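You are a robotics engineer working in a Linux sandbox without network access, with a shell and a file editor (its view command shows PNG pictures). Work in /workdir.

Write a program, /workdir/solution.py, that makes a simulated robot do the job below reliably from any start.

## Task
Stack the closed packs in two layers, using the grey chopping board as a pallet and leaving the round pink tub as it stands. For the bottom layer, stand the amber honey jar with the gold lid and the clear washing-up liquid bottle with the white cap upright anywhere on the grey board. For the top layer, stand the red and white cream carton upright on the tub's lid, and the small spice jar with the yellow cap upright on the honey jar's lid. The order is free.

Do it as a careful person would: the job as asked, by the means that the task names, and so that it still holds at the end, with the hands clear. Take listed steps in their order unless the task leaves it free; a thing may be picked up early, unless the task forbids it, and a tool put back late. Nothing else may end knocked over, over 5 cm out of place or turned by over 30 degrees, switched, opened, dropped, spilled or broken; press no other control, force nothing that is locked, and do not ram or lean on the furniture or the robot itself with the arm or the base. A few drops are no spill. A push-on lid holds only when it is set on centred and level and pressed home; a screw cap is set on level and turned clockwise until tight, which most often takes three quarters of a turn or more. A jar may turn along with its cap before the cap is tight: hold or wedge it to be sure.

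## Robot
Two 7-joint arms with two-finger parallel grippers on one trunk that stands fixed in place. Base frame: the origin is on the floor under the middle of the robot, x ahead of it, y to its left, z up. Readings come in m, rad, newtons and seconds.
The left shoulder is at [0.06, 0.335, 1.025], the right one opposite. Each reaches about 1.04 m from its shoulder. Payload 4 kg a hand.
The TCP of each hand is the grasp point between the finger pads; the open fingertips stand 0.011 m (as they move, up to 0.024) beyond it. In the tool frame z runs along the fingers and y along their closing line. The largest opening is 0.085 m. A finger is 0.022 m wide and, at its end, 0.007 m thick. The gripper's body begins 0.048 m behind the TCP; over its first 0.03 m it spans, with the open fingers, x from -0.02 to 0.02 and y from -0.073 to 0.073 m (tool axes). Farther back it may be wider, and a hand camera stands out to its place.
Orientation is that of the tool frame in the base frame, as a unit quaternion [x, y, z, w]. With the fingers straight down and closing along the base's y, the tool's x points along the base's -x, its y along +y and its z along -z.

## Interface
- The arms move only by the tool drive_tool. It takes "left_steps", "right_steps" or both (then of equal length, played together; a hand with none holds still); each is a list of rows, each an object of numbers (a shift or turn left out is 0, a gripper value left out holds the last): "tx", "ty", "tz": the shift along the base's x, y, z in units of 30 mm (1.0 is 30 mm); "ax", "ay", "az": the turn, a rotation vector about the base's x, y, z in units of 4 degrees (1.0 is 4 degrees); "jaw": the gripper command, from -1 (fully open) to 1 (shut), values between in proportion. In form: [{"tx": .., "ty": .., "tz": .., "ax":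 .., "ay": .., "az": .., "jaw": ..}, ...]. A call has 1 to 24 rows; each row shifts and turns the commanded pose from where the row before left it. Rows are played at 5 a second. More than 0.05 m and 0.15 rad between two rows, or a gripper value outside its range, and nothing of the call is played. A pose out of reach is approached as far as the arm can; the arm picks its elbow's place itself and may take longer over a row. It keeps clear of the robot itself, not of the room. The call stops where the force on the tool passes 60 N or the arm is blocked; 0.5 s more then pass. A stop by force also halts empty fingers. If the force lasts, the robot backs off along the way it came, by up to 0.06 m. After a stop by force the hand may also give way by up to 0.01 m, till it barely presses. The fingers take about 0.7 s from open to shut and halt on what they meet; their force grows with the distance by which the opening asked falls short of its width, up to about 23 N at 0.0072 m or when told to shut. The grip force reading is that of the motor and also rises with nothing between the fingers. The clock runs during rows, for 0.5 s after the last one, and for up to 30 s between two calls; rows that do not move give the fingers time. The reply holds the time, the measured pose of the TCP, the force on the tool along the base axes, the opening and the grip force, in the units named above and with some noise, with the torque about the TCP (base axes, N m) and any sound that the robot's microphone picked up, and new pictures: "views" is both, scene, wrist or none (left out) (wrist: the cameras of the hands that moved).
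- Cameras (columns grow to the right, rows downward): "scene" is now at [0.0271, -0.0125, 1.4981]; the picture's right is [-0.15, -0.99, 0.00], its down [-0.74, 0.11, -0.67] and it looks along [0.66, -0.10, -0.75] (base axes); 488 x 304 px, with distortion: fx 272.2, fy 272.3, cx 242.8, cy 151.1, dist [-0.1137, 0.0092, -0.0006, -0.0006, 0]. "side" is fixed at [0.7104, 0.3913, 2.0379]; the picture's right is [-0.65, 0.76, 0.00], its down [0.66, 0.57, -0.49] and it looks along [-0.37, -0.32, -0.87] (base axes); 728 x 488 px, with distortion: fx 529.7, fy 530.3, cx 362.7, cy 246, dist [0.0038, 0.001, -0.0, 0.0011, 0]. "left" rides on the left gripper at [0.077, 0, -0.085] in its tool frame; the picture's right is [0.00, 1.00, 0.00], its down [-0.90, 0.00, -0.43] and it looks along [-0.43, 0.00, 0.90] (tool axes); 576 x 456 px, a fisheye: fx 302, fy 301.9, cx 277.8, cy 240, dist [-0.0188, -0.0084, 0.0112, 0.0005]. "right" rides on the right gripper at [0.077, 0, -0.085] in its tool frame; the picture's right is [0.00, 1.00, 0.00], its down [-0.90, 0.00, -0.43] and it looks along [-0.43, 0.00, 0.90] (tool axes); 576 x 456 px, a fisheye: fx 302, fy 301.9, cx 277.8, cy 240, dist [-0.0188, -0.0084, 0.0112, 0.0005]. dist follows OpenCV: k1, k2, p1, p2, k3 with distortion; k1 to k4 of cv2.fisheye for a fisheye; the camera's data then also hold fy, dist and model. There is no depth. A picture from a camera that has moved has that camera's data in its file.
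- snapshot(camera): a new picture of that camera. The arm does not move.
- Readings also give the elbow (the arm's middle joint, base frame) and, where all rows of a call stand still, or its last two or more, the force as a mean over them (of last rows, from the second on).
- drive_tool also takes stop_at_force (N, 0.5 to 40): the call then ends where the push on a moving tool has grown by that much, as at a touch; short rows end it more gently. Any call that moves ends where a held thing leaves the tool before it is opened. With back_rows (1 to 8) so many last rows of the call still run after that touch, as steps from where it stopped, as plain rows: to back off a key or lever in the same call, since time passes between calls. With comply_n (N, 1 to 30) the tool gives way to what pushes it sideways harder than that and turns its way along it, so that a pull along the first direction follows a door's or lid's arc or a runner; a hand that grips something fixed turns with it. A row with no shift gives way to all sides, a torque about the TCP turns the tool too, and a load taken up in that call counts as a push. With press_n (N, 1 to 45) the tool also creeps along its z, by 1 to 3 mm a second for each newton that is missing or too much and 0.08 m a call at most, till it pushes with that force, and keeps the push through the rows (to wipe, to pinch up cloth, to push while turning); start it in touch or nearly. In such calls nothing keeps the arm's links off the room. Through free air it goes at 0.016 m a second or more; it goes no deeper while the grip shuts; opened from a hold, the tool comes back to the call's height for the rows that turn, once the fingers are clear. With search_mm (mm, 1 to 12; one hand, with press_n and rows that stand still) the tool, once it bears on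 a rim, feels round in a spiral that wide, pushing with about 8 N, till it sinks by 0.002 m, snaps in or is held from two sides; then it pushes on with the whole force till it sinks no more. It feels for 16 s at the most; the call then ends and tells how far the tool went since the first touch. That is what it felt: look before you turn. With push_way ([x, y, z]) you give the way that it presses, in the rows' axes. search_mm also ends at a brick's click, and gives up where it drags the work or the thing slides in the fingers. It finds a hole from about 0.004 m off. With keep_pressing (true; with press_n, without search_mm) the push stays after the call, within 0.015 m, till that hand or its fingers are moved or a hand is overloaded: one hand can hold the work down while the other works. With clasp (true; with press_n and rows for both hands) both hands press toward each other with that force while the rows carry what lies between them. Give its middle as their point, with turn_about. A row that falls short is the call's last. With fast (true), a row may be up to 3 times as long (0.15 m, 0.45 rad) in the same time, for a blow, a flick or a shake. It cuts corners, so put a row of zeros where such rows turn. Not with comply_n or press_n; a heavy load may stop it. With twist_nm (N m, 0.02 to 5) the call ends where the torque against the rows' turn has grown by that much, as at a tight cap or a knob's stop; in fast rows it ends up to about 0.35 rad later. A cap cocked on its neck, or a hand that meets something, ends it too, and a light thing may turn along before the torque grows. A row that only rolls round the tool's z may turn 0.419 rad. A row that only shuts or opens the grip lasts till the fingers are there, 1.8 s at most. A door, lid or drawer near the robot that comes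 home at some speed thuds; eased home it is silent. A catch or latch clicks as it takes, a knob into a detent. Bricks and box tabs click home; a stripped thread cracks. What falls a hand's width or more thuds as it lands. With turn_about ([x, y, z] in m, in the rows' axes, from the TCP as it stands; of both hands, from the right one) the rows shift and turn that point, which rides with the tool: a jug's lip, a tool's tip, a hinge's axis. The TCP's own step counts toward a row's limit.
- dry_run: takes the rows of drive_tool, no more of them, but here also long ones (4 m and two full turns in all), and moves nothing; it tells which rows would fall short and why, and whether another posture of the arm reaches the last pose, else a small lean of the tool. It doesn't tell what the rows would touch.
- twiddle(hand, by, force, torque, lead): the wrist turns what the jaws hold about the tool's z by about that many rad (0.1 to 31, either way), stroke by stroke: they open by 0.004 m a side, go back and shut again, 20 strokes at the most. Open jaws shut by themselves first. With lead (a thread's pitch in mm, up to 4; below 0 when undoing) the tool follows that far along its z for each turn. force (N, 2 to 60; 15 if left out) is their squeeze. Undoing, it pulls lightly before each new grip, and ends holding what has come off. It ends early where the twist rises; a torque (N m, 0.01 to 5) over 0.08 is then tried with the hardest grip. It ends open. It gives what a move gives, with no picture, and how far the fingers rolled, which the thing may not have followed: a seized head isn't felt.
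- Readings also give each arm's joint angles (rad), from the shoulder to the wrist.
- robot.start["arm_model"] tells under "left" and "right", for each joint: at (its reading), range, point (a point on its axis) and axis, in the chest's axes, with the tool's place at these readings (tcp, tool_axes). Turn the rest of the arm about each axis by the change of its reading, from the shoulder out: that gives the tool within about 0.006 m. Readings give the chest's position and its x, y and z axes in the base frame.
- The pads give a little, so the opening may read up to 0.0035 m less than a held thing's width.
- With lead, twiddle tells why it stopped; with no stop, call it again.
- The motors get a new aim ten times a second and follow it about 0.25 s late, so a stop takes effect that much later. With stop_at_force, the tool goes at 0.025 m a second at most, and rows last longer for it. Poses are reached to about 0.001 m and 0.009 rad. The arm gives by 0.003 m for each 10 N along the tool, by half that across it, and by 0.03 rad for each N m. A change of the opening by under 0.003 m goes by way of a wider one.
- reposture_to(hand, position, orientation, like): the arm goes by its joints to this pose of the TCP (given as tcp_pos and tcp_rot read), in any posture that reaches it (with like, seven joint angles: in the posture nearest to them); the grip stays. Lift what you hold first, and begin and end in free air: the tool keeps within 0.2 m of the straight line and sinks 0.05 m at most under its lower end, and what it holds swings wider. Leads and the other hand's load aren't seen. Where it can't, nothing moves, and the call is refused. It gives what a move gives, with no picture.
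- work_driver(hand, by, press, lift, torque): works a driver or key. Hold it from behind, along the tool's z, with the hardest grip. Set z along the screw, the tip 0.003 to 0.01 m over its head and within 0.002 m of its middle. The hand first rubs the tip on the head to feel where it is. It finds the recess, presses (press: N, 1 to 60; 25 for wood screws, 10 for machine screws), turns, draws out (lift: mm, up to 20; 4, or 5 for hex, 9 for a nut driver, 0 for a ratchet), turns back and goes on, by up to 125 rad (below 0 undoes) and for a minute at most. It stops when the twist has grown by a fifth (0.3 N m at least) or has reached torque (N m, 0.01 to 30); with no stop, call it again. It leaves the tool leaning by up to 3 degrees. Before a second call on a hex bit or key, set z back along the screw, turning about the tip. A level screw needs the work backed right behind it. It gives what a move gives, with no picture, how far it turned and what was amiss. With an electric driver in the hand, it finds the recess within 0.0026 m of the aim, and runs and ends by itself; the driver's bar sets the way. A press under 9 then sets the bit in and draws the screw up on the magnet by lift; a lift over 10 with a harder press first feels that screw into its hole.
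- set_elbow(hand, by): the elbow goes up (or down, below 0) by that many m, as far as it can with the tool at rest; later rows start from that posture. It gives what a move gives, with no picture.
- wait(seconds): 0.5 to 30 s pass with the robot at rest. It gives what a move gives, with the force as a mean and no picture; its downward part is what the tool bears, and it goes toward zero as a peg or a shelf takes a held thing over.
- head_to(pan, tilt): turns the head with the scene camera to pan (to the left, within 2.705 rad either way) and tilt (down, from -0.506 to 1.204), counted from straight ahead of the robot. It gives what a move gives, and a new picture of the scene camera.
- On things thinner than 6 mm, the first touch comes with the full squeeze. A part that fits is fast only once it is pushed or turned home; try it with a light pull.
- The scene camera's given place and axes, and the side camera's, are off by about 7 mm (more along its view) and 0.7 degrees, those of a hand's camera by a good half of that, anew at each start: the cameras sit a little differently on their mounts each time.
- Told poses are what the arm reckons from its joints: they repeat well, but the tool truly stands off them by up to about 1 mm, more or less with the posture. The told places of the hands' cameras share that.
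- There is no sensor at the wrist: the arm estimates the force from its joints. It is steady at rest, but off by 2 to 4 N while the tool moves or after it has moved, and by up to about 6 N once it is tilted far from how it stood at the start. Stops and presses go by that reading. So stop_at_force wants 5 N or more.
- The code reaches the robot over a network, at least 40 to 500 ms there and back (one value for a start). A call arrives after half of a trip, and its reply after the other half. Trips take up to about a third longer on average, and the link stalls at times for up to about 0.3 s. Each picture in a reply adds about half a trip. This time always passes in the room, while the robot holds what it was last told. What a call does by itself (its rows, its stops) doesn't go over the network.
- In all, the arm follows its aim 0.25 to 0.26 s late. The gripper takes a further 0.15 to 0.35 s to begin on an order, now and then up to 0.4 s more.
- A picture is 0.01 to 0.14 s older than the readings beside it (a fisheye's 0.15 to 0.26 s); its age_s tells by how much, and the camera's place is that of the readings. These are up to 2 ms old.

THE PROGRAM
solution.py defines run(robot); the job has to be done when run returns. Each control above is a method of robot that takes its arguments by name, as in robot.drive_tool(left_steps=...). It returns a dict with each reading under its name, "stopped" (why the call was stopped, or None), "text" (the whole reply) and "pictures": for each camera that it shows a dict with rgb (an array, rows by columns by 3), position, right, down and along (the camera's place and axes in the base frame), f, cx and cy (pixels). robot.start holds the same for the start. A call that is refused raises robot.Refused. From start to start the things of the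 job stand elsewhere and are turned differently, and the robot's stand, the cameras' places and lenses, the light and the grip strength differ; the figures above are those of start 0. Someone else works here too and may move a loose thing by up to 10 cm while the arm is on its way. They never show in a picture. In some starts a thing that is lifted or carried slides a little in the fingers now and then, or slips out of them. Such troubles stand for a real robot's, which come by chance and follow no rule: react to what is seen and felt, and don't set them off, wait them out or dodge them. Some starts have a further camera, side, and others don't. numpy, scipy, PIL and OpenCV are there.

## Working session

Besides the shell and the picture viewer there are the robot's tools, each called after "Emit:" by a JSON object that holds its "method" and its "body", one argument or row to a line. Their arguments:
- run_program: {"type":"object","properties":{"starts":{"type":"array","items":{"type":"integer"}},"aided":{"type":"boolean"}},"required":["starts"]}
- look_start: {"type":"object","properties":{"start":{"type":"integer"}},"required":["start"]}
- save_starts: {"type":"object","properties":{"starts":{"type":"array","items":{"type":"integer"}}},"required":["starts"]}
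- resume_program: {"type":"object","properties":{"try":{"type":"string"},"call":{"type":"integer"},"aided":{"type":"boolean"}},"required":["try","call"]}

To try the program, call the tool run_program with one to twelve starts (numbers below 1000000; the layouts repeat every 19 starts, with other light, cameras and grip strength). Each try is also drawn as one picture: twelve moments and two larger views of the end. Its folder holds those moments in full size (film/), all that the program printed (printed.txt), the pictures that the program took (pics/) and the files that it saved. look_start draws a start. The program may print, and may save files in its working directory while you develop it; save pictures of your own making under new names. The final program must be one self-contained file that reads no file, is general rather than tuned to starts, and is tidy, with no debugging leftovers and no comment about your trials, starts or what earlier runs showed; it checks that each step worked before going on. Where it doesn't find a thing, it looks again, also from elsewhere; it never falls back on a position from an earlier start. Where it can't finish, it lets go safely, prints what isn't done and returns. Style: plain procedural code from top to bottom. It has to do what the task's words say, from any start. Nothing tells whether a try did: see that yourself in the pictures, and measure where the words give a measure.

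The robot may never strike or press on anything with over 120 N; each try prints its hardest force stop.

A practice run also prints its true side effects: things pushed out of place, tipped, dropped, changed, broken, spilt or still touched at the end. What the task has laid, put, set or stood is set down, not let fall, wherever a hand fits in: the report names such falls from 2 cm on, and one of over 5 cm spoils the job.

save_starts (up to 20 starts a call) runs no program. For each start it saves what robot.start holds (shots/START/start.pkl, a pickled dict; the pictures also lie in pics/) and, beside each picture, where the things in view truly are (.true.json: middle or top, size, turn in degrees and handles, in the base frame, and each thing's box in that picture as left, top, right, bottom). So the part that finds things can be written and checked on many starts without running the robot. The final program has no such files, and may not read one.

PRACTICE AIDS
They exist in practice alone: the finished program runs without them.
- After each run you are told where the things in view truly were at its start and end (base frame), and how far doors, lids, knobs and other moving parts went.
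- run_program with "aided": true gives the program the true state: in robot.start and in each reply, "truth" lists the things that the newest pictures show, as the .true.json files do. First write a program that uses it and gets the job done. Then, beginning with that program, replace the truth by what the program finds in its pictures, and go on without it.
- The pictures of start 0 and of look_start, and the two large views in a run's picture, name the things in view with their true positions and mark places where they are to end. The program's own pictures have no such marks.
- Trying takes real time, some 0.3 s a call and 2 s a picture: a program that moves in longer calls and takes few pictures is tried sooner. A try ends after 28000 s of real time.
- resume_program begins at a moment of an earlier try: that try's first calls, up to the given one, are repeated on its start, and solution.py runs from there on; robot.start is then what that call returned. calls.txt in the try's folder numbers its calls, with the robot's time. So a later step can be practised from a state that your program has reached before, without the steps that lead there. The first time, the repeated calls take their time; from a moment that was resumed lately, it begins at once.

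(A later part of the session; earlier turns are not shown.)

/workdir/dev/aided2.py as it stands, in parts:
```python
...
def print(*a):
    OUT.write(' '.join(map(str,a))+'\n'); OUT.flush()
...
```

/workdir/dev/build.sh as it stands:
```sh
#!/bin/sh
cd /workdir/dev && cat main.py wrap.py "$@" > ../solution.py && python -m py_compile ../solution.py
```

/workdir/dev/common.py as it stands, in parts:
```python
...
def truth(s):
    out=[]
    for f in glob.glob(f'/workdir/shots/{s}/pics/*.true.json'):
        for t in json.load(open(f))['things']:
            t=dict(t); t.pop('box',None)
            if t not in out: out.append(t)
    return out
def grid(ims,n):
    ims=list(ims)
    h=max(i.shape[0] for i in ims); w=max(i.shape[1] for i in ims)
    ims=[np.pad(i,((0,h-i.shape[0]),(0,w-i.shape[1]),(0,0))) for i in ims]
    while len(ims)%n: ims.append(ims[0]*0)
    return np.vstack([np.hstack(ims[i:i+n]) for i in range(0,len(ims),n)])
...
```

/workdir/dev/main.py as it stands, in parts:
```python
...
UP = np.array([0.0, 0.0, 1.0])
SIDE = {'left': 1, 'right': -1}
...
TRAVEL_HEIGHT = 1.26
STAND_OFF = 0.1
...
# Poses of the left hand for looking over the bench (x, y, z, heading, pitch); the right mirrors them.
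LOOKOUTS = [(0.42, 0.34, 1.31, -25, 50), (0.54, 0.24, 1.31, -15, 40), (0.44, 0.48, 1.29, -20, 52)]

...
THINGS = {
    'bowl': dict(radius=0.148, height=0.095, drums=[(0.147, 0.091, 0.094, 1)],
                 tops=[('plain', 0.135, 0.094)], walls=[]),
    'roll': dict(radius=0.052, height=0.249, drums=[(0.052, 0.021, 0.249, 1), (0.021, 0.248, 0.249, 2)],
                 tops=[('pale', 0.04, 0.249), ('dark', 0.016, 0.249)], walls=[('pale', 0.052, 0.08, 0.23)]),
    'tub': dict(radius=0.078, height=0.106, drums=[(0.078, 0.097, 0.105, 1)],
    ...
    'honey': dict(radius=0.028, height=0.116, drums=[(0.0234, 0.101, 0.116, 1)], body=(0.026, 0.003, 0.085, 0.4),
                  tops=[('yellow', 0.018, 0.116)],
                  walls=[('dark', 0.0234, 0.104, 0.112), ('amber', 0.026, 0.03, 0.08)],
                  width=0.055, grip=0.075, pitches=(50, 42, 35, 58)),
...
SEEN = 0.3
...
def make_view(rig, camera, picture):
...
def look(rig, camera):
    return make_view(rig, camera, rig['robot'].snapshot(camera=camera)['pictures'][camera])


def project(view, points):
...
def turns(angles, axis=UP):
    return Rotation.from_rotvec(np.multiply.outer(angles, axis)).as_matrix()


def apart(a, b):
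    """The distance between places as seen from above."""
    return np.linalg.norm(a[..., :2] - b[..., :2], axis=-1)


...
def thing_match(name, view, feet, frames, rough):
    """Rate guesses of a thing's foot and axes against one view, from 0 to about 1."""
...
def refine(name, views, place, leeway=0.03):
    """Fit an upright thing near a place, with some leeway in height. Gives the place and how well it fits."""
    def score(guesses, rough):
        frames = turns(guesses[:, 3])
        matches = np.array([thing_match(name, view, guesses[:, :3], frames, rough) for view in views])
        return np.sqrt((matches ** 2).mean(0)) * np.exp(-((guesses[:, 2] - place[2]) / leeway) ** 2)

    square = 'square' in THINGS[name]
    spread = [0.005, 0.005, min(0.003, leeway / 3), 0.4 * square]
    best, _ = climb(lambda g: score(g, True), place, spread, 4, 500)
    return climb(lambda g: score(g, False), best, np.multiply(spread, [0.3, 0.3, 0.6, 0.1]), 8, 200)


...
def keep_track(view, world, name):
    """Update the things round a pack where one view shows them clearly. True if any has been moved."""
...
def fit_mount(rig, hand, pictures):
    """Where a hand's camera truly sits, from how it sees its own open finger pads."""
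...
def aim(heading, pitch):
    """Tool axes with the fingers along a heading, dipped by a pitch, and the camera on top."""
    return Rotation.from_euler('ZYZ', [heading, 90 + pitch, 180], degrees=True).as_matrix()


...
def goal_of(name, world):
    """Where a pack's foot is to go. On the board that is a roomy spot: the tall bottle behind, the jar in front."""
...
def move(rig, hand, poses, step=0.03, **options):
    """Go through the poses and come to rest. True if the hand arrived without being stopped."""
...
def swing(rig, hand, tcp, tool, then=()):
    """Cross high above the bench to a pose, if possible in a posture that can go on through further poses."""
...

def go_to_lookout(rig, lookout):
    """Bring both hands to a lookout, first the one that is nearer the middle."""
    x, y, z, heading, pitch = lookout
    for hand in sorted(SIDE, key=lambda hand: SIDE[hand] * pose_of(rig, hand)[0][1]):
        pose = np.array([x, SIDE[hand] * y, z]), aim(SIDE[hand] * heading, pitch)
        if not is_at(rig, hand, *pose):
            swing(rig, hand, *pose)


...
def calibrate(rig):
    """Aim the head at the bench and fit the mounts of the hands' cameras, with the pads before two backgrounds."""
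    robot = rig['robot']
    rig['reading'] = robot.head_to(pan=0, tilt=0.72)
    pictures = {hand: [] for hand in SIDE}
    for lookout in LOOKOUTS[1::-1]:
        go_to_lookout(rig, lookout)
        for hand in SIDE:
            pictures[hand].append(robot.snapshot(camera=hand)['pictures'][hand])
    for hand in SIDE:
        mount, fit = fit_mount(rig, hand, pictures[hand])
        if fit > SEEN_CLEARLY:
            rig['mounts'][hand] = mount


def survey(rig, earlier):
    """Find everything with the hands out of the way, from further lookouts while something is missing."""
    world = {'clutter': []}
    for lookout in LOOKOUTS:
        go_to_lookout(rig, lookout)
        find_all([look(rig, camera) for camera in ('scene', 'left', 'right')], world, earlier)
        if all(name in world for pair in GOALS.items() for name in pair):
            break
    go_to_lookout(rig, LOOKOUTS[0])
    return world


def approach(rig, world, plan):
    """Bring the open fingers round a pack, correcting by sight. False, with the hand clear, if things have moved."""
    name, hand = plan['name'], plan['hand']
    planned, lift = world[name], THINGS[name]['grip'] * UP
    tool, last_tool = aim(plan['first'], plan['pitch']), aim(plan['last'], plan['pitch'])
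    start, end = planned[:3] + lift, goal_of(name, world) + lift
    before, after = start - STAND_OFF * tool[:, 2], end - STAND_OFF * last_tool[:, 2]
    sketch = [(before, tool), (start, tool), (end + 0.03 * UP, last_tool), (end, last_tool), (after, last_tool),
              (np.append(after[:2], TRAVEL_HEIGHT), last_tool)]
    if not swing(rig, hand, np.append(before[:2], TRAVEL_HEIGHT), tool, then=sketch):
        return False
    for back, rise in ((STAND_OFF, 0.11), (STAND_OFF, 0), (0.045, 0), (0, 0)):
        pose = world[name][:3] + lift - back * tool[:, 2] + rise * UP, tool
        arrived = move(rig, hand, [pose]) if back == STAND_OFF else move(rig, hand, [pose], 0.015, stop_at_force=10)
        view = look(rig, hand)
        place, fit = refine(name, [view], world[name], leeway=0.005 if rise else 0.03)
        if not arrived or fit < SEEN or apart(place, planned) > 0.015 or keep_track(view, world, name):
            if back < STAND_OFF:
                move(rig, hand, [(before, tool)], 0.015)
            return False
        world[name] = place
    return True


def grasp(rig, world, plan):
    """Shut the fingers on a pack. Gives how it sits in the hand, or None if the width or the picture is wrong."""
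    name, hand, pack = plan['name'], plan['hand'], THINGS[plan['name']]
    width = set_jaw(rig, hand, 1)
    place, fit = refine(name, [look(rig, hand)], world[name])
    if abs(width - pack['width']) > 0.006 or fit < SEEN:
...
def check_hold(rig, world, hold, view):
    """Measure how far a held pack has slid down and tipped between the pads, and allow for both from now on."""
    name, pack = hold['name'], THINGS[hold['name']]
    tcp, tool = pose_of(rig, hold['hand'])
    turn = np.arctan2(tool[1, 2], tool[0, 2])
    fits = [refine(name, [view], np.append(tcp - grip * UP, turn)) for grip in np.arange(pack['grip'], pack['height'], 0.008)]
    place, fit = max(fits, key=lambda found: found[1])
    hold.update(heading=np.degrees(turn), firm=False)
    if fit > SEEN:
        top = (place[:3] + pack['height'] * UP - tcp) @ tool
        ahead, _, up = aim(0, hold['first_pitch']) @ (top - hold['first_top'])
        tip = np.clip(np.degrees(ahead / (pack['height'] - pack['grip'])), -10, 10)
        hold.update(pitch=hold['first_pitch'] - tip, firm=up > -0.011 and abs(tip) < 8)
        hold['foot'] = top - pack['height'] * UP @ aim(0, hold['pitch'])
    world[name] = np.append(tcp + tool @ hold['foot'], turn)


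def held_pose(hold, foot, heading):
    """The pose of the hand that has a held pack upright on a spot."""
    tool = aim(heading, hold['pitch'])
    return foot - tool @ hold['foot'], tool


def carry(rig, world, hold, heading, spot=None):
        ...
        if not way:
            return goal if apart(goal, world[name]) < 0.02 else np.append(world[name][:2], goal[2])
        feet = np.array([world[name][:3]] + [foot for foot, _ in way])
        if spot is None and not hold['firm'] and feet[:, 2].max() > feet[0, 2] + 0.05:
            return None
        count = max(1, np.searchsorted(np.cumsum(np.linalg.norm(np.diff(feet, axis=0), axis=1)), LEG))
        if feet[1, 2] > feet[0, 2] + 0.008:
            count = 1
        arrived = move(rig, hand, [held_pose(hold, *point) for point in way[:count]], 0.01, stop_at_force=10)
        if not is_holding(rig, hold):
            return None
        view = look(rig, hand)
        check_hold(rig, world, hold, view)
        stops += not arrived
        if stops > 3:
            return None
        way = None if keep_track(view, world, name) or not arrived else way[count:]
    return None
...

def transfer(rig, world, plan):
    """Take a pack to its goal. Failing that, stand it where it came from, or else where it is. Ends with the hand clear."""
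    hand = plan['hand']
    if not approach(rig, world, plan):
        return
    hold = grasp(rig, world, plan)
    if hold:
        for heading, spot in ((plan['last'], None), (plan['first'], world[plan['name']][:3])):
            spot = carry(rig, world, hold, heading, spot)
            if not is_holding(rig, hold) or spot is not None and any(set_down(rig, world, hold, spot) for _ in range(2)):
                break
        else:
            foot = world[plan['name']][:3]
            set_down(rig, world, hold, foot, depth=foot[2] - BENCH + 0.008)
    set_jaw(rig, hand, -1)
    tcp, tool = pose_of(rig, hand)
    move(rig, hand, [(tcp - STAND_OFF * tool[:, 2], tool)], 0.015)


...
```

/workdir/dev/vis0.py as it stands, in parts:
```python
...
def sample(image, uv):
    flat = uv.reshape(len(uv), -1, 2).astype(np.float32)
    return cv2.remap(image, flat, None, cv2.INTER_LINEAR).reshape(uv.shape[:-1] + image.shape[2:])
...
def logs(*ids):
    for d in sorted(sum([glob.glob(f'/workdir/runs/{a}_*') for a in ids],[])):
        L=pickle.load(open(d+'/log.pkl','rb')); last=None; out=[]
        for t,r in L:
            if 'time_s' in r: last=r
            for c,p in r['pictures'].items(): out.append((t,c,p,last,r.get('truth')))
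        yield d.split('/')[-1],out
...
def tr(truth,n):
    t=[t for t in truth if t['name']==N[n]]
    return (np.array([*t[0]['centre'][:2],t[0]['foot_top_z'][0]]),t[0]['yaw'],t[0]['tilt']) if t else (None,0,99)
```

View /tmp/a.png

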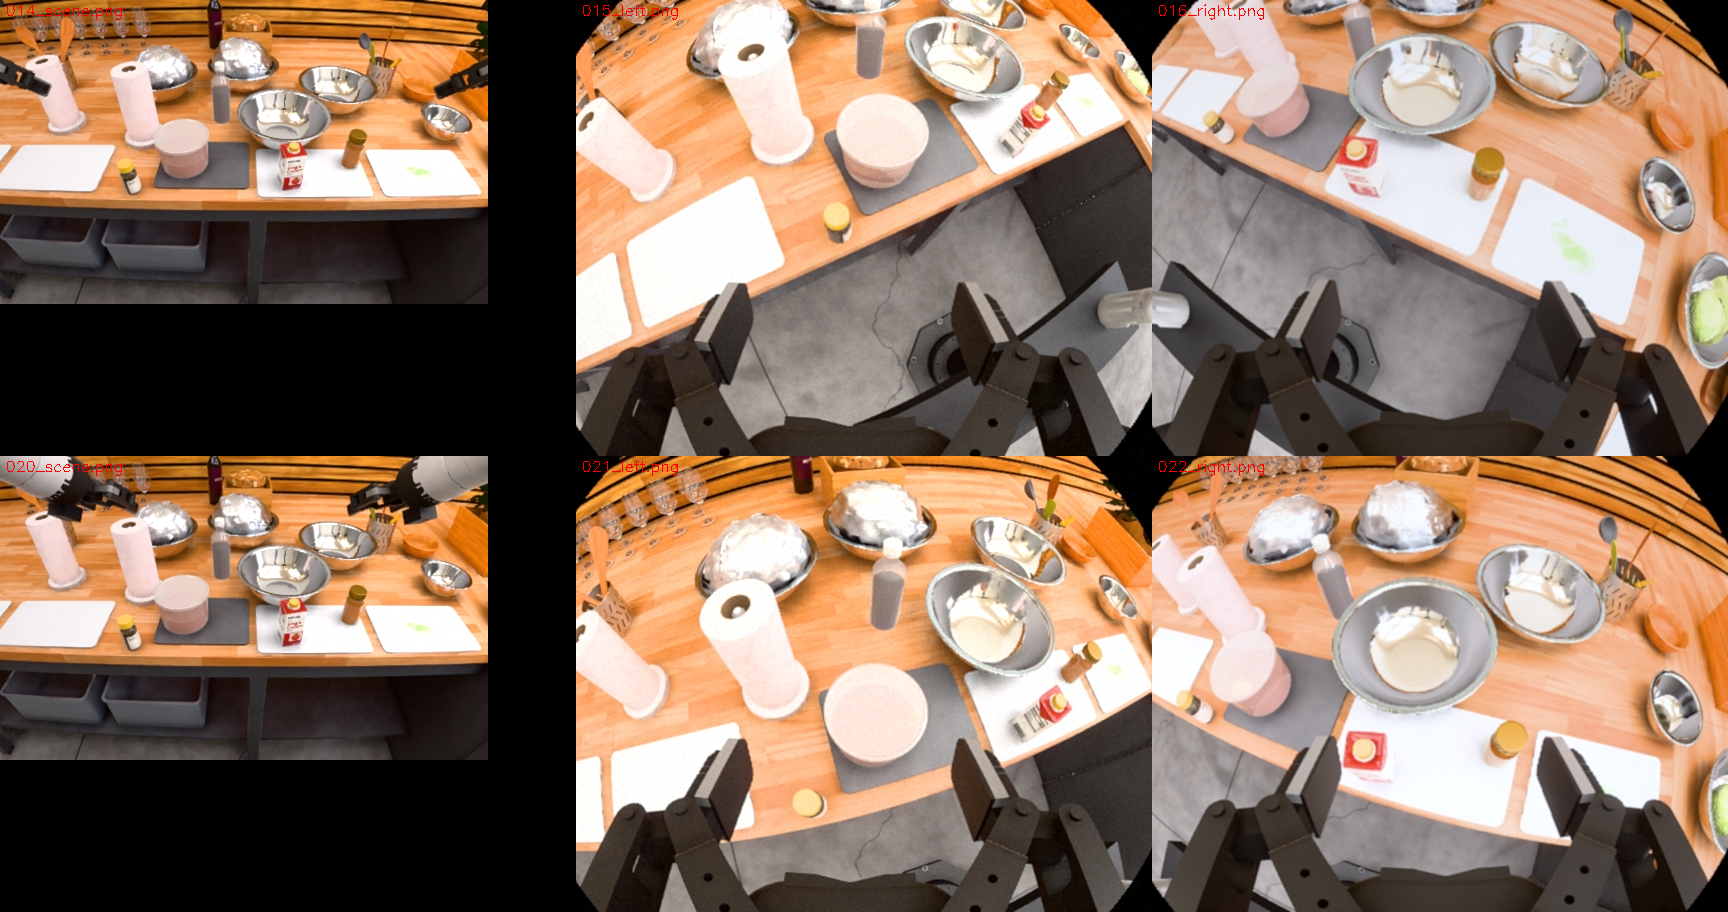

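```bash
cd /workdir/dev && export OMP_NUM_THREADS=1 OPENBLAS_NUM_THREADS=1 && cat > rl.py <<'E'
import pickle,glob,cv2,numpy as np,os
import main as M
class R: pass
def load(d):
    """yields rig and list of (n,tag,cam,file,pic,reading)"""
    d='/workdir/runs/'+d; start,L=pickle.load(open(d+'/log.pkl','rb'))
    files=[f for f in sorted(glob.glob(d+'/pics/*.png'),key=lambda f:int(f.split('/')[-1].split('_')[0])) if '/000_' not in f]
    out=[]; last=start; i=0
    for n,tag,k,r in L:
        if 'time_s' in r and 'left_tcp_pos' in r: last=r
        for c,p in r['pictures'].items():
            if i>=len(files): break
            assert files[i].endswith(c+'.png'),(files[i],c)
            out.append((n,tag,c,files[i],p,last)); i+=1
    rb=R(); rb.start=start; rig=dict(robot=rb,mounts={})
    if os.path.exists(d+'/mounts.pkl'): rig['mounts']=pickle.load(open(d+'/mounts.pkl','rb'))
    else:
        for h in M.SIDE: rig['mounts'][h]=M.fit_mount(rig,h,[pic(e) for e in out if e[1]=='calibrate' and e[2]==h] or [pic(e) for e in out if e[2]==h][:2])[0]
        pickle.dump(rig['mounts'],open(d+'/mounts.pkl','wb'))
    return rig,out
def pic(e): return dict(e[4],rgb=cv2.imread(e[3])[...,::-1].copy())
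def view(rig,e):
    rig['reading']=e[5]; return M.make_view(rig,e[2],pic(e))
def terms(name,v,place):
    rec=[]; oe,oc=M.edge_match,M.colour_match
    M.edge_match=lambda *a:(r:=oe(*a),rec.append('edge %.2f'%r[0]))[0]
    M.colour_match=lambda *a:(r:=oc(*a),rec.append(a[1]+' %.2f'%r[0]))[0]
    s=M.thing_match(name,v,np.array([place[:3]]),M.turns(np.array(place[3:])),False)[0]
    M.edge_match,M.colour_match=oe,oc
    return '%.2f: '%s+', '.join(rec)
E
python - <<'E'
from rl import *
rig,L=load('005_start20')
for e in L[5:11]:
    if e[2]=='scene': continue
    v=view(rig,e); pl,f=M.refine('honey',[v],np.array([.665,-.32,.908,0]),.001); print(e[3][-14:],pl.round(3),terms('honey',v,pl))
    for z in(.108,.055):
        eye=v['position']-pl[:3]; eye[2]=0; u=M.project(v,pl[:3]+eye/np.linalg.norm(eye)*.025+[0,0,z]).round().astype(int); print('   ',v['rgb'][u[1],u[0]])
# lookout visibility
import common
e=L[7]; v=view(rig,e); mask=cv2.dilate(((v['rgb'].max(2)<95)&(np.arange(456)[:,None]>275)).astype(np.uint8),np.ones((9,9)))
mask[275:350,130:185]=1; mask[275:350,385:440]=1; mask[350:]=1
N={'bottle':'bottle of washing-up liquid','carton':'single cream carton','honey':'jar of honey','spice':'spice jar'}
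P={n:np.array([[t for t in common.truth(s) if t['name']==N[n]][0]['centre'][:2] for s in range(19)]) for n in N}
for lk in [(0.42,.34,1.31,-25,50),(0.42,.32,1.31,-18,44),(0.40,.32,1.33,-18,44),(0.40,.30,1.35,-15,45),(0.42,.30,1.35,-15,46),(0.42,.28,1.35,-10,46)]:
    out=[]
    for n in N:
        for h,s in M.SIDE.items():
            tool=M.aim(s*lk[3],lk[4]); o,a=rig['mounts']['right']; w=dict(v,position=np.array([lk[0],s*lk[1],lk[2]])+tool@o,axes=tool@a)
            u=M.project(w,np.c_[P[n],np.full(19,.904+M.THINGS[n]['height'])]).astype(int)
            D=cv2.distanceTransform(np.pad(1-mask,200),cv2.DIST_L2,3)
            out.append(f'{n[:3]}{h[0]} {D[u[:,1]+200,u[:,0]+200].min():.0f}')
    print(lk,out)
E
```

```text
s/015_left.png [ 0.669 -0.322  0.908  0.   ] 0.40: edge 0.40, yellow 0.93, dark 0.96, amber 0.81
    [157 115  58]
    [212 136  86]
/016_right.png [ 0.67  -0.32   0.908  0.   ] 0.14: edge 0.56, yellow 1.00, dark 0.18, amber 0.29
    [154 116  55]
    [217 171 145]
s/021_left.png [ 0.669 -0.319  0.908  0.   ] 0.44: edge 0.46, yellow 1.00, dark 0.97, amber 0.71
    [128  85  19]
    [196 125  80]
/022_right.png [ 0.658 -0.316  0.908  0.   ] 0.15: edge 0.40, yellow 0.99, dark 0.17, amber 0.00
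    [191 131  87]
    [229 201 185]
(0.42, 0.34, 1.31, -25, 50) ['botl 0', 'botr 0', 'carl 61', 'carr 51', 'honl 34', 'honr 0', 'spil 35', 'spir 24']
(0.42, 0.32, 1.31, -18, 44) ['botl 31', 'botr 27', 'carl 50', 'carr 14', 'honl 23', 'honr 0', 'spil 11', 'spir 11']
(0.4, 0.32, 1.33, -18, 44) ['botl 33', 'botr 30', 'carl 58', 'carr 26', 'honl 32', 'honr 0', 'spil 22', 'spir 19']
(0.4, 0.3, 1.35, -15, 45) ['botl 39', 'botr 36', 'carl 59', 'carr 24', 'honl 32', 'honr 0', 'spil 21', 'spir 20']
(0.42, 0.3, 1.35, -15, 46) ['botl 39', 'botr 36', 'carl 54', 'carr 14', 'honl 29', 'honr 0', 'spil 13', 'spir 16']
(0.42, 0.28, 1.35, -10, 46) ['botl 44', 'botr 45', 'carl 45', 'carr 12', 'honl 22', 'honr 0', 'spil 15', 'spir 10']
```

```bash
cd /workdir/dev && export OMP_NUM_THREADS=1 OPENBLAS_NUM_THREADS=1 && python - <<'E'
from rl import *
import common,itertools
rig,L=load('005_start20')
e=L[7]; v=view(rig,e); mask=cv2.dilate(((v['rgb'].max(2)<95)&(np.arange(456)[:,None]>275)).astype(np.uint8),np.ones((9,9)))
mask[275:350,130:185]=1; mask[275:350,385:440]=1; mask[350:]=1
D=cv2.distanceTransform(np.pad(1-mask,300),cv2.DIST_L2,3)
N={'bottle':'bottle of washing-up liquid','carton':'single cream carton','honey':'jar of honey','spice':'spice jar'}
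P={n:np.array([[t for t in common.truth(s) if t['name']==N[n]][0]['centre'][:2] for s in range(19)]) for n in N}
for n in N: print(n,P[n].min(0),P[n].max(0))
res=[]
for lk in itertools.product((.36,.38,.40,.42),(.28,.31,.34,.37),(1.31,1.34),(-5,-10,-15,-20),(40,43,46,49)):
    out=[]
    for n in N:
        for h,s in M.SIDE.items():
            tool=M.aim(s*lk[3],lk[4]); o,a=rig['mounts']['right']; w=dict(v,position=np.array([lk[0],s*lk[1],lk[2]])+tool@o,axes=tool@a)
            u=M.project(w,np.c_[P[n],np.full(19,.904+M.THINGS[n]['height'])]).astype(int)
            out.append(int(D[u[:,1]+300,u[:,0]+300].min()))
    res.append((min(out),lk,out))
for x in(.36,.38,.40,.42):
  for z in (1.31,1.34): print(max(r for r in res if r[1][0]==x and r[1][2]==z))
from vis0 import logs,tr
MO=pickle.load(open('mounts_004.pkl','rb')); ims=[]
def crop(v,p):
    eye=v['position']-p; eye[2]=0; eye/=np.linalg.norm(eye); s=np.cross(M.UP,eye)
    a,z=np.meshgrid(np.arange(-.036,.036,.0006),np.arange(.15,-.006,-.0006))
    pts=p+a[...,None]*s+z[...,None]*M.UP+np.sqrt(np.maximum(.026**2-a**2,0))[...,None]*eye
    im=M.sample(v['rgb'],M.project(v,pts))
    for h in range(0,120,20): im[int((150-h)/.6),:8]=(0,0,255)
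    return im
for d,LL in logs('004'):
    for t,c,p,r,T in LL:
        if c=='right' and t=='honey survey' or c=='left' and t=='survey':
            ims.append(crop(M.make_view(dict(mounts=MO[d],reading=r),c,p),tr(T,'honey')[0])) if tr(T,'honey')[0] is not None else 0
for i in(6,7,9,10): ims.append(crop(view(rig,L[i]),np.array([.665,-.32,.908])))
cv2.imwrite('/tmp/a.png',common.grid(ims,14)[...,::-1])
E
```

```text
bottle [0.726 0.002] [0.904 0.126]
carton [ 0.475 -0.276] [ 0.604 -0.085]
honey [ 0.463 -0.42 ] [ 0.665 -0.223]
spice [0.49  0.198] [0.618 0.386]
(15, (0.36, 0.37, 1.31, -20, 43), [20, 16, 60, 59, 33, 15, 37, 21])
(19, (0.36, 0.28, 1.34, -15, 46), [22, 20, 68, 57, 40, 19, 19, 27])
(10, (0.38, 0.31, 1.31, -15, 46), [15, 14, 50, 45, 23, 10, 28, 11])
(11, (0.38, 0.34, 1.34, -15, 49), [12, 12, 48, 48, 23, 17, 40, 11])
(5, (0.4, 0.31, 1.31, -15, 49), [6, 5, 43, 40, 18, 7, 29, 6])
(8, (0.4, 0.37, 1.34, -20, 49), [11, 8, 53, 50, 27, 10, 26, 16])
(7, (0.42, 0.37, 1.31, -20, 46), [18, 15, 43, 34, 19, 8, 7, 7])
(7, (0.42, 0.37, 1.34, -20, 49), [16, 12, 48, 39, 24, 7, 16, 12])
```

View /tmp/a.png

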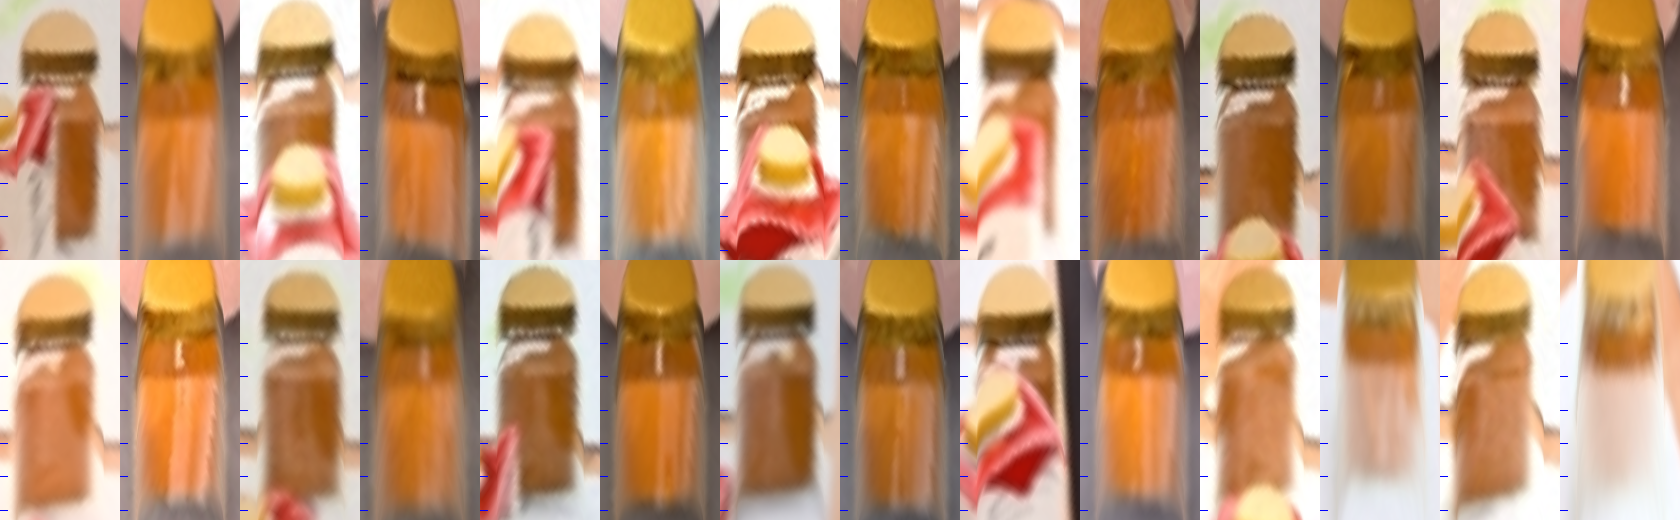

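```bash
cd /workdir/dev && export OMP_NUM_THREADS=1 OPENBLAS_NUM_THREADS=1 && cat > ed.py <<'E'
def edit(pairs,f='/workdir/dev/main.py'):
    s=open(f).read()
    for a,b in pairs:
        assert s.count(a)==1,(s.count(a),a)
        s=s.replace(a,b)
    open(f,'w').write(s)
def func(name,new,f='/workdir/dev/main.py'):
    s=open(f).read(); a=s.index('\ndef '+name+'(')+1; b=s.find('\n\n\n',a)
    open(f,'w').write(s[:a]+new.strip('\n')+(s[b:] if b>0 else '\n'))
E
python - <<'E'
from ed import *
edit([("""                  tops=[('yellow', 0.018, 0.116)],
                  walls=[('dark', 0.0234, 0.104, 0.112), ('amber', 0.026, 0.03, 0.08)],""","""                  tops=[('yellow', 0.018, 0.116)], walls=[('amber', 0.026, 0.082, 0.094)],"""),
("LOOKOUTS = [(0.42, 0.34, 1.31, -25, 50), (0.54, 0.24, 1.31, -15, 40),","LOOKOUTS = [(0.38, 0.31, 1.33, -15, 45), (0.54, 0.24, 1.31, -15, 40),"),
("np.multiply(spread, [0.3, 0.3, 0.6, 0.1]), 8, 200)","np.multiply(spread, [0.3, 0.3, 0.6, 0.15]), 12, 200)"),
("""        tip = np.clip(np.degrees(ahead / (pack['height'] - pack['grip'])), -10, 10)""","""        tip = np.clip(np.degrees(ahead / (pack['height'] - pack['grip'] + up / 2)), -12, 12)"""),
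("""        arrived = move(rig, hand, [held_pose(hold, *point) for point in way[:count]], 0.01, stop_at_force=10)
""","""        arrived = move(rig, hand, [held_pose(hold, *point) for point in way[:count]], 0.018)
        arrived &= np.linalg.norm(rig['reading'][hand + '_ft_force']) < 20
"""),
("""    for lookout in LOOKOUTS[1::-1]:
        go_to_lookout(rig, lookout)""","""    for lookout in LOOKOUTS[1::-1]:
        go_to_lookout(rig, SIDE, lookout)"""),
("""        go_to_lookout(rig, lookout)
        find_all""","""        go_to_lookout(rig, SIDE, lookout)
        find_all"""),
("go_to_lookout(rig, LOOKOUTS[0])","go_to_lookout(rig, SIDE, LOOKOUTS[0])"),
("""def go_to_lookout(rig, lookout):
    \"\"\"Bring both hands to""","""def go_to_lookout(rig, hands, lookout):
    \"\"\"Bring hands to"""),
("for hand in sorted(SIDE, key","for hand in sorted(hands, key"),
("""    if not approach(rig, world, plan):
        return
""",""),
("""        transfer(rig, world, plan)
        world = survey""","""        if approach(rig, world, plan):
            transfer(rig, world, plan)
        elif plan['name'] in world:
            continue
        world = survey"""),
])
func('approach','''
def approach(rig, world, plan):
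    """Bring the open fingers round a pack, correcting by sight.

    False, with the hand clear, if things are not as planned; a pack that is gone is struck from the world.
    """
    name, hand = plan['name'], plan['hand']
    planned, lift = world[name], THINGS[name]['grip'] * UP
    tool, last_tool = aim(plan['first'], plan['pitch']), aim(plan['last'], plan['pitch'])
    start, end = planned[:3] + lift, goal_of(name, world) + lift
    before, after = start - STAND_OFF * tool[:, 2], end - STAND_OFF * last_tool[:, 2]
    sketch = [(before, tool), (start, tool), (end + 0.03 * UP, last_tool), (end, last_tool), (after, last_tool),
              (np.append(after[:2], TRAVEL_HEIGHT), last_tool)]
    go_to_lookout(rig, set(SIDE) - {hand}, LOOKOUTS[0])
    if not swing(rig, hand, np.append(before[:2], TRAVEL_HEIGHT), tool, then=sketch):
        return False
    for back, rise in ((STAND_OFF, 0.11), (STAND_OFF, 0), (0.045, 0), (0, 0)):
        pose = world[name][:3] + lift - back * tool[:, 2] + rise * UP, tool
        arrived = move(rig, hand, [pose]) if back == STAND_OFF else move(rig, hand, [pose], 0.015, stop_at_force=10)
        view = look(rig, hand)
        world[name], fit = refine(name, [view], world[name], leeway=0.005 if rise else 0.03)
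        if fit < SEEN:
            del world[name]
        if fit < SEEN or not arrived or apart(world[name], planned) > 0.015 or keep_track(view, world, name):
            if back < STAND_OFF:
                move(rig, hand, [(before, tool)], 0.015)
            return False
    return True
''')
E
./build.sh; cat > rep.sh <<'E'
#!/bin/sh
cd /workdir/runs; for d in $1_*; do grep '!' $d/out.txt | cut -c1-${2:-150} | sed "s/^/${d#*start} /"; done
E
chmod +x rep.sh
```

```text
(no output)
```

Emit:
{"method": "run_program", "body": {
  "starts": [20,22,23,24,25,26]
}}

```text
start 20: the program ran to its end; ended at 294 s after 168 calls; force stops 0; side effects: none; picture: runs/006_start20/film.png
truly, at the start (base frame, m): bottle of washing-up liquid middle [0.904, 0.075, 1.006], turned 73.0 degrees; grey chopping board top [0.67, 0.115, 0.908], turned -90.0 degrees; jar of honey middle [0.665, -0.32, 0.964], turned 4.0 degrees; single cream carton middle [0.59, -0.128, 0.974], turned 102.0 degrees; lid middle [0.67, 0.17, 1.009], turned -90.0 degrees; spice jar middle [0.565, 0.301, 0.95], turned 39.0 degrees; lid middle [0.59, -0.128, 1.039], turned 102.0 degrees; lid middle [0.565, 0.301, 0.994], turned 39.0 degrees; lid middle [0.665, -0.32, 1.017], turned 4.0 degrees; tub of beetroot dip middle [0.67, 0.17, 0.959], turned -90.0 degrees; second board on the long bench middle [0.637, -0.2, 0.904], turned -90.0 degrees
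truly, at the end (base frame, m): bottle of washing-up liquid middle [0.73, 0.046, 1.014], turned 67.0 degrees; grey chopping board top [0.67, 0.115, 0.908], turned -90.0 degrees; jar of honey middle [0.62, 0.027, 0.964], turned 36.0 degrees; single cream carton middle [0.671, 0.17, 1.08], turned 129.0 degrees; lid middle [0.67, 0.17, 1.009], turned -90.0 degrees; spice jar middle [0.619, 0.028, 1.074], turned 16.0 degrees; lid middle [0.671, 0.17, 1.145], turned 129.0 degrees; lid middle [0.619, 0.028, 1.119], turned 16.0 degrees
All four packs stand in place.

start 22: the program ran to its end; ended at 376 s after 174 calls; force stops 0; side effects: none; picture: runs/006_start22/film.png
truly, at the start (base frame, m): bottle of washing-up liquid middle [0.82, 0.049, 1.006], turned -25.0 degrees; grey chopping board top [0.67, 0.065, 0.908], turned -90.0 degrees; jar of honey middle [0.599, -0.319, 0.964], turned -115.0 degrees; single cream carton middle [0.58, -0.225, 0.974], turned -88.0 degrees; lid middle [0.67, 0.12, 1.009], turned -90.0 degrees; spice jar middle [0.618, 0.262, 0.95], turned 142.0 degrees; lid middle [0.58, -0.225, 1.039], turned -88.0 degrees; lid middle [0.599, -0.319, 1.017], turned -115.0 degrees; lid middle [0.618, 0.262, 0.994], turned 142.0 degrees; tub of beetroot dip middle [0.67, 0.12, 0.959], turned -90.0 degrees; second board on the long bench middle [0.637, -0.25, 0.904], turned -90.0 degrees
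truly, at the end (base frame, m): bottle of washing-up liquid middle [0.719, -0.001, 1.014], turned -37.0 degrees; jar of honey middle [0.612, -0.021, 0.964], turned -88.0 degrees; single cream carton middle [0.656, 0.126, 1.08], turned -19.0 degrees; lid middle [0.67, 0.12, 1.009], turned -90.0 degrees; spice jar middle [0.614, -0.02, 1.074], turned 127.0 degrees; lid middle [0.656, 0.126, 1.145], turned -19.0 degrees; lid middle [0.614, -0.02, 1.119], turned 127.0 degrees
All four packs stand in place.

start 23: the program ran to its end; ended at 331 s after 186 calls; force stops 0; side effects: none; picture: runs/006_start23/film.png
truly, at the start (base frame, m): bottle of washing-up liquid middle [0.726, 0.084, 1.006], turned 138.0 degrees; jar of honey middle [0.508, -0.341, 0.964], turned 102.0 degrees; single cream carton middle [0.484, -0.192, 0.974], turned 146.0 degrees; lid middle [0.57, 0.12, 1.009], turned -90.0 degrees; spice jar middle [0.51, 0.316, 0.95], turned -2.0 degrees; lid middle [0.484, -0.192, 1.039], turned 146.0 degrees; lid middle [0.508, -0.341, 1.017], turned 102.0 degrees; lid middle [0.51, 0.316, 0.994], turned -2.0 degrees; second board on the long bench middle [0.537, -0.25, 0.904], turned -90.0 degrees; far board on the long bench middle [0.55, 0.53, 0.904], turned -90.0 degrees; tub of beetroot dip middle [0.57, 0.12, 0.959], turned -90.0 degrees; grey chopping board middle [0.57, 0.065, 0.904], turned -90.0 degrees; lid middle [0.726, 0.084, 1.107], turned 138.0 degrees
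truly, at the end (base frame, m): bottle of washing-up liquid middle [0.63, -0.002, 1.014], turned 128.0 degrees; jar of honey middle [0.516, -0.021, 0.964], turned 138.0 degrees; single cream carton middle [0.573, 0.119, 1.08], turned 158.0 degrees; lid middle [0.57, 0.12, 1.009], turned -90.0 degrees; spice jar middle [0.521, -0.021, 1.074], turned -23.0 degrees; lid middle [0.573, 0.119, 1.145], turned 158.0 degrees; lid middle [0.521, -0.021, 1.119], turned -23.0 degrees; far kitchen roll middle [0.699, 0.276, 1.035], turned 60.0 degrees; lid middle [0.516, -0.021, 1.017], turned 138.0 degrees; lid middle [0.63, -0.002, 1.115], turned 128.0 degrees
All four packs stand in place.

start 24: the program ran to its end; ended at 299 s after 166 calls; force stops 0; side effects: none; picture: runs/006_start24/film.png
truly, at the start (base frame, m): bottle of washing-up liquid middle [0.891, 0.079, 1.006], turned -140.0 degrees; grey chopping board top [0.67, 0.115, 0.908], turned -90.0 degrees; jar of honey middle [0.587, -0.223, 0.964], turned -154.0 degrees; single cream carton middle [0.588, -0.121, 0.974], turned -99.0 degrees; lid middle [0.67, 0.17, 1.009], turned -90.0 degrees; spice jar middle [0.6, 0.342, 0.95], turned 75.0 degrees; lid middle [0.588, -0.121, 1.039], turned -99.0 degrees; lid middle [0.587, -0.223, 1.017], turned -154.0 degrees; lid middle [0.6, 0.342, 0.994], turned 75.0 degrees; tub of beetroot dip middle [0.67, 0.17, 0.959], turned -90.0 degrees; second board on the long bench middle [0.637, -0.2, 0.904], turned -90.0 degrees
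truly, at the end (base frame, m): bottle of washing-up liquid middle [0.719, 0.052, 1.014], turned -147.0 degrees; grey chopping board top [0.67, 0.115, 0.908], turned -90.0 degrees; jar of honey middle [0.614, 0.03, 0.964], turned -133.0 degrees; single cream carton middle [0.669, 0.174, 1.08], turned -103.0 degrees; lid middle [0.67, 0.17, 1.009], turned -90.0 degrees; spice jar middle [0.614, 0.03, 1.074], turned 46.0 degrees; lid middle [0.669, 0.174, 1.145], turned -103.0 degrees; lid middle [0.614, 0.03, 1.119], turned 46.0 degrees
All four packs stand in place.

start 25: the program ran to its end; ended at 338 s after 182 calls; force stops 0; side effects: none; picture: runs/006_start25/film.png
truly, at the start (base frame, m): bottle of washing-up liquid middle [0.784, 0.073, 1.006], turned 164.0 degrees; grey chopping board top [0.62, 0.115, 0.908], turned -90.0 degrees; jar of honey middle [0.541, -0.277, 0.964], turned 64.0 degrees; single cream carton middle [0.561, -0.085, 0.974], turned 106.0 degrees; lid middle [0.62, 0.17, 1.009], turned -90.0 degrees; spice jar middle [0.501, 0.386, 0.95], turned 5.0 degrees; lid middle [0.561, -0.085, 1.039], turned 106.0 degrees; lid middle [0.541, -0.277, 1.017], turned 64.0 degrees; lid middle [0.501, 0.386, 0.994], turned 5.0 degrees; tub of beetroot dip middle [0.62, 0.17, 0.959], turned -90.0 degrees; second board on the long bench middle [0.587, -0.2, 0.904], turned -90.0 degrees; grey chopping board middle [0.62, 0.115, 0.904], turned -90.0 degrees; lid middle [0.784, 0.073, 1.107], turned 164.0 degrees
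truly, at the end (base frame, m): bottle of washing-up liquid middle [0.671, 0.047, 1.014], turned 159.0 degrees; grey chopping board top [0.62, 0.115, 0.908], turned -90.0 degrees; jar of honey middle [0.571, 0.028, 0.964], turned 92.0 degrees; single cream carton middle [0.622, 0.172, 1.08], turned 131.0 degrees; lid middle [0.62, 0.17, 1.009], turned -90.0 degrees; spice jar middle [0.571, 0.023, 1.074], turned -16.0 degrees; lid middle [0.622, 0.172, 1.145], turned 131.0 degrees; lid middle [0.571, 0.023, 1.119], turned -16.0 degrees; lid middle [0.671, 0.047, 1.115], turned 159.0 degrees
All four packs stand in place.

start 26: the program ran to its end; ended at 282 s after 168 calls; force stops 0; side effects: none; picture: runs/006_start26/film.png
truly, at the start (base frame, m): bottle of washing-up liquid middle [0.772, 0.073, 1.006], turned -137.0 degrees; grey chopping board top [0.62, 0.065, 0.908], turned -90.0 degrees; jar of honey middle [0.547, -0.382, 0.964], turned -9.0 degrees; single cream carton middle [0.569, -0.221, 0.974], turned 176.0 degrees; lid middle [0.62, 0.12, 1.009], turned -90.0 degrees; spice jar middle [0.521, 0.274, 0.95], turned -3.0 degrees; lid middle [0.569, -0.221, 1.039], turned 176.0 degrees; lid middle [0.521, 0.274, 0.994], turned -3.0 degrees; lid middle [0.547, -0.382, 1.017], turned -9.0 degrees; tub of beetroot dip middle [0.62, 0.12, 0.959], turned -90.0 degrees; second board on the long bench middle [0.587, -0.25, 0.904], turned -90.0 degrees; grey chopping board middle [0.62, 0.065, 0.904], turned -90.0 degrees; lid middle [0.772, 0.073, 1.107], turned -137.0 degrees
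truly, at the end (base frame, m): bottle of washing-up liquid middle [0.67, -0.001, 1.014], turned -146.0 degrees; jar of honey middle [0.567, -0.025, 0.964], turned 23.0 degrees; single cream carton middle [0.618, 0.117, 1.08], turned -141.0 degrees; lid middle [0.62, 0.12, 1.009], turned -90.0 degrees; spice jar middle [0.564, -0.024, 1.074], turned -24.0 degrees; lid middle [0.618, 0.117, 1.145], turned -141.0 degrees; lid middle [0.564, -0.024, 1.119], turned -24.0 degrees
All four packs stand in place.
```

```bash
/workdir/dev/rep.sh 006
```

```text
22  44  108.0 !REFUSED reposture_to it found no way there; nothing moved
22  44  108.0 !REFUSED reposture_to it found no way there; nothing moved
22  45  120.3 !TEXT drive_tool approach left hand out of reach, approached as far as the arm can: row 18 (row 18: joint 4 at its end (1 is at the shoulde
22  45  120.3 move !SHORT [-7 14 1][0.503, 0.89, -1.45, 0.044, 0.86, 1.742, 0.698]
22  45  120.3 approach !FAIL
22  45  120.3 !REFUSED reposture_to it found no way there; nothing moved
22  45  120.3 !REFUSED reposture_to it found no way there; nothing moved
22  46  122.6 !TEXT drive_tool approach left hand out of reach, approached as far as the arm can: row 1 (row 1: joint 4 at its end (1 is at the shoulder)
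22  46  122.6 move !SHORT [-7 13 0][0.503, 0.89, -1.45, 0.047, 0.86, 1.74, 0.696]
22  46  122.6 approach !FAIL
23  99  186.7 approach !FAIL
25 122  217.8 !REFUSED reposture_to it found no way there; nothing moved
25 122  217.8 !REFUSED reposture_to it found no way there; nothing moved
25 123  228.4 !TEXT drive_tool approach right hand out of reach, approached as far as the arm can: row 22 (row 22: joint 4 at its end (1 is at the should
25 123  228.4 move !SHORT [-2 -10 -0][-2.143, -0.853, -2.323, 0.038, -0.824, 1.557, 0.042]
25 123  228.4 approach !FAIL
```

```bash
cd /workdir/runs && grep -h "next_plan" 006_start2*/out.txt | grep -v None | cut -c22-120 | tr '\n' ' ' | sed 's/name=//g;s/hand=//g;s/pitch=//g;s/first=//g;s/last=//g'; echo; grep -B3 -A4 'approach !FAIL' 006_start23/out.txt | cut -c1-420; grep -h "carton" 006_start22/out.txt | grep "check_hold\|grasp" | cut -c1-150; grep -h "carry\|survey" 006_start22/out.txt | sed 's/clutter=.*)) //' | cut -c1-250
```

```text
{bottle left 22 -16.99 -23.47 cost=0.12} {carton right 50 12.65 39.47 cost=0.05} {honey right 50 1.26 32.91 cost=0.00} {spice left 50 -3.82 -28.71 cost=0.00} {bottle left 28 -15.65 -27.09 cost=0.49} {carton left 50 -87.85 -19.31 cost=1.04} {carton left 50 -87.85 -19.31 cost=1.04} {carton left 42 -87.85 -19.31 cost=1.44} {honey right 50 1.85 29.63 cost=0.00} {spice left 50 -17.38 -32.65 cost=0.08} {bottle left 28 -20.25 -30.49 cost=0.40} {carton left 50 -35.74 -22.81 cost=0.14} {bottle right 22 75.09 60.54 cost=2.44} {honey right 50 -0.84 34.40 cost=0.00} {spice right 50 55.27 34.17 cost=0.00} {bottle left 22 -17.06 -23.32 cost=0.11} {carton left 50 -10.01 -14.81 cost=2.21} {honey right 50 12.35 33.33 cost=0.00} {spice left 50 0.81 -28.54 cost=0.00} {bottle left 22 -19.74 -24.97 cost=0.14} {carton right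 50 17.07 42.04 cost=0.06} {honey right 50 6.91 35.42 cost=0.00} {spice right 50 58.64 35.33 cost=0.00} {spice left 50 -8.34 -30.78 cost=0.14} {bottle left 28 -20.29 -28.96 cost=0.49} {carton right 50 -4.24 38.89 cost=0.21} {honey right 50 -5.93 31.32 cost=0.00} {spice left 50 -7.81 -35.44 cost=0.00} 
 94  176.4 refine   approach bottle ([637 10 904 0] 0.49)
 96  180.5 refine   approach bottle ([634 7 904 0] 0.49)
 98  183.8 refine   approach bottle ([631 -1 907 0] 0.66)
 99  186.7 approach !FAIL
 99  186.7 next_plan {name=honey hand=right pitch=50 first=-0.84 last=34.40 cost=0.00}
104  198.6 refine   approach honey ([511 -342 907 0] 0.73)
106  200.8 refine   approach honey ([513 -342 902 0] 0.63)
108  204.6 refine   approach honey ([509 -342 908 0] 0.93)
 58  146.0 refine   grasp carton ([580 -228 905 39] 0.59)
 58  146.0 grasp {name=carton hand=left heading=-87.85 pitch=42 first_pitch=42 foot=[-74 1 67] first_top=[28 1 -23] firm=True}0.0552
 60  148.8 check_hold carton [580 -227 922 -1533] rel [2 -1 -101] pitch 41.6  w 0.0552 F [0.1, 0.4, -4.6]
 62  152.4 check_hold carton [589 -176 923 -1368] rel [2 -1 -102] pitch 39.9  w 0.0552 F [1.1, -0.5, -3.6]
 64  156.3 check_hold carton [601 -134 927 -1201] rel [2 -1 -100] pitch 41.3  w 0.0552 F [-1.4, -2.6, -4.2]
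 66  159.9 check_hold carton [609 -94 924 -1080] rel [2 -1 -100] pitch 41.9  w 0.0552 F [1.3, -1.7, -3.4]
 68  163.9 check_hold carton [620 -46 925 -911] rel [2 -0 -99] pitch 42.4  w 0.0552 F [-1.5, -2.9, -4.1]
 70  168.2 check_hold carton [626 -9 935 -796] rel [2 -0 -99] pitch 42.6  w 0.0552 F [1.0, -1.0, -4.3]
 72  172.5 check_hold carton [626 -9 1029 -793] rel [2 -0 -100] pitch 42.9  w 0.0552 F [1.0, -2.1, -2.5]
 74  176.2 check_hold carton [637 26 1030 -664] rel [2 -0 -99] pitch 43.0  w 0.0552 F [0.5, -1.4, -2.4]
 76  179.8 check_hold carton [650 62 1030 -546] rel [2 -0 -100] pitch 42.8  w 0.0552 F [-1.8, -1.9, -3.0]
 78  183.7 check_hold carton [672 107 1031 -378] rel [2 -0 -99] pitch 47.2  w 0.0552 F [-0.3, -1.5, -3.3]
 80  187.1 check_hold carton [673 120 1031 -333] rel [2 -1 -97] pitch 48.4  w 0.0552 F [-1.1, 0.1, -3.7]
 83  193.7 check_hold carton [671 121 1014 -329] rel [2 -1 -97] pitch 49.4  w 0.0552 F [0.8, -0.9, 0.5]
 14   30.9 survey {tub=[671 121 908 0] carton=[580 -223 906 37] bottle=[819 49 900 0] honey=[599 -318 904 0] spice=[618 263 901 0] board=[667 67 908 -8]}
 34   85.2 carry [717 -1 908]
 44  108.0 survey {tub=[670 121 908 0] carton=[579 -223 906 38] bottle=[718 -1 908 -474] honey=[599 -318 904 0] spice=[618 263 901 0] board=[667 68 908 -5]}
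 80  187.1 carry [670 121 1014]
 90  211.0 survey {tub=[670 122 908 0] carton=[656 127 1014 -340] bottle=[718 -1 908 -474] honey=[599 -318 904 0] spice=[618 263 901 0] board=[667 67 908 -4]}
120  269.6 carry [613 -21 908]
130  290.0 survey {tub=[670 122 908 0] carton=[656 126 1014 -344] bottle=[718 -1 908 -474] honey=[611 -18 908 516] spice=[618 263 901 0] board=[667 67 908 -3]}
160  352.6 carry [612 -20 1024]
170  373.3 survey {tub=[671 122 908 0] carton=[657 127 1014 -316] bottle=[720 -1 908 -474] spice=[614 -19 1024 -569] honey=[612 -20 908 516] board=[668 68 908 2]}
```

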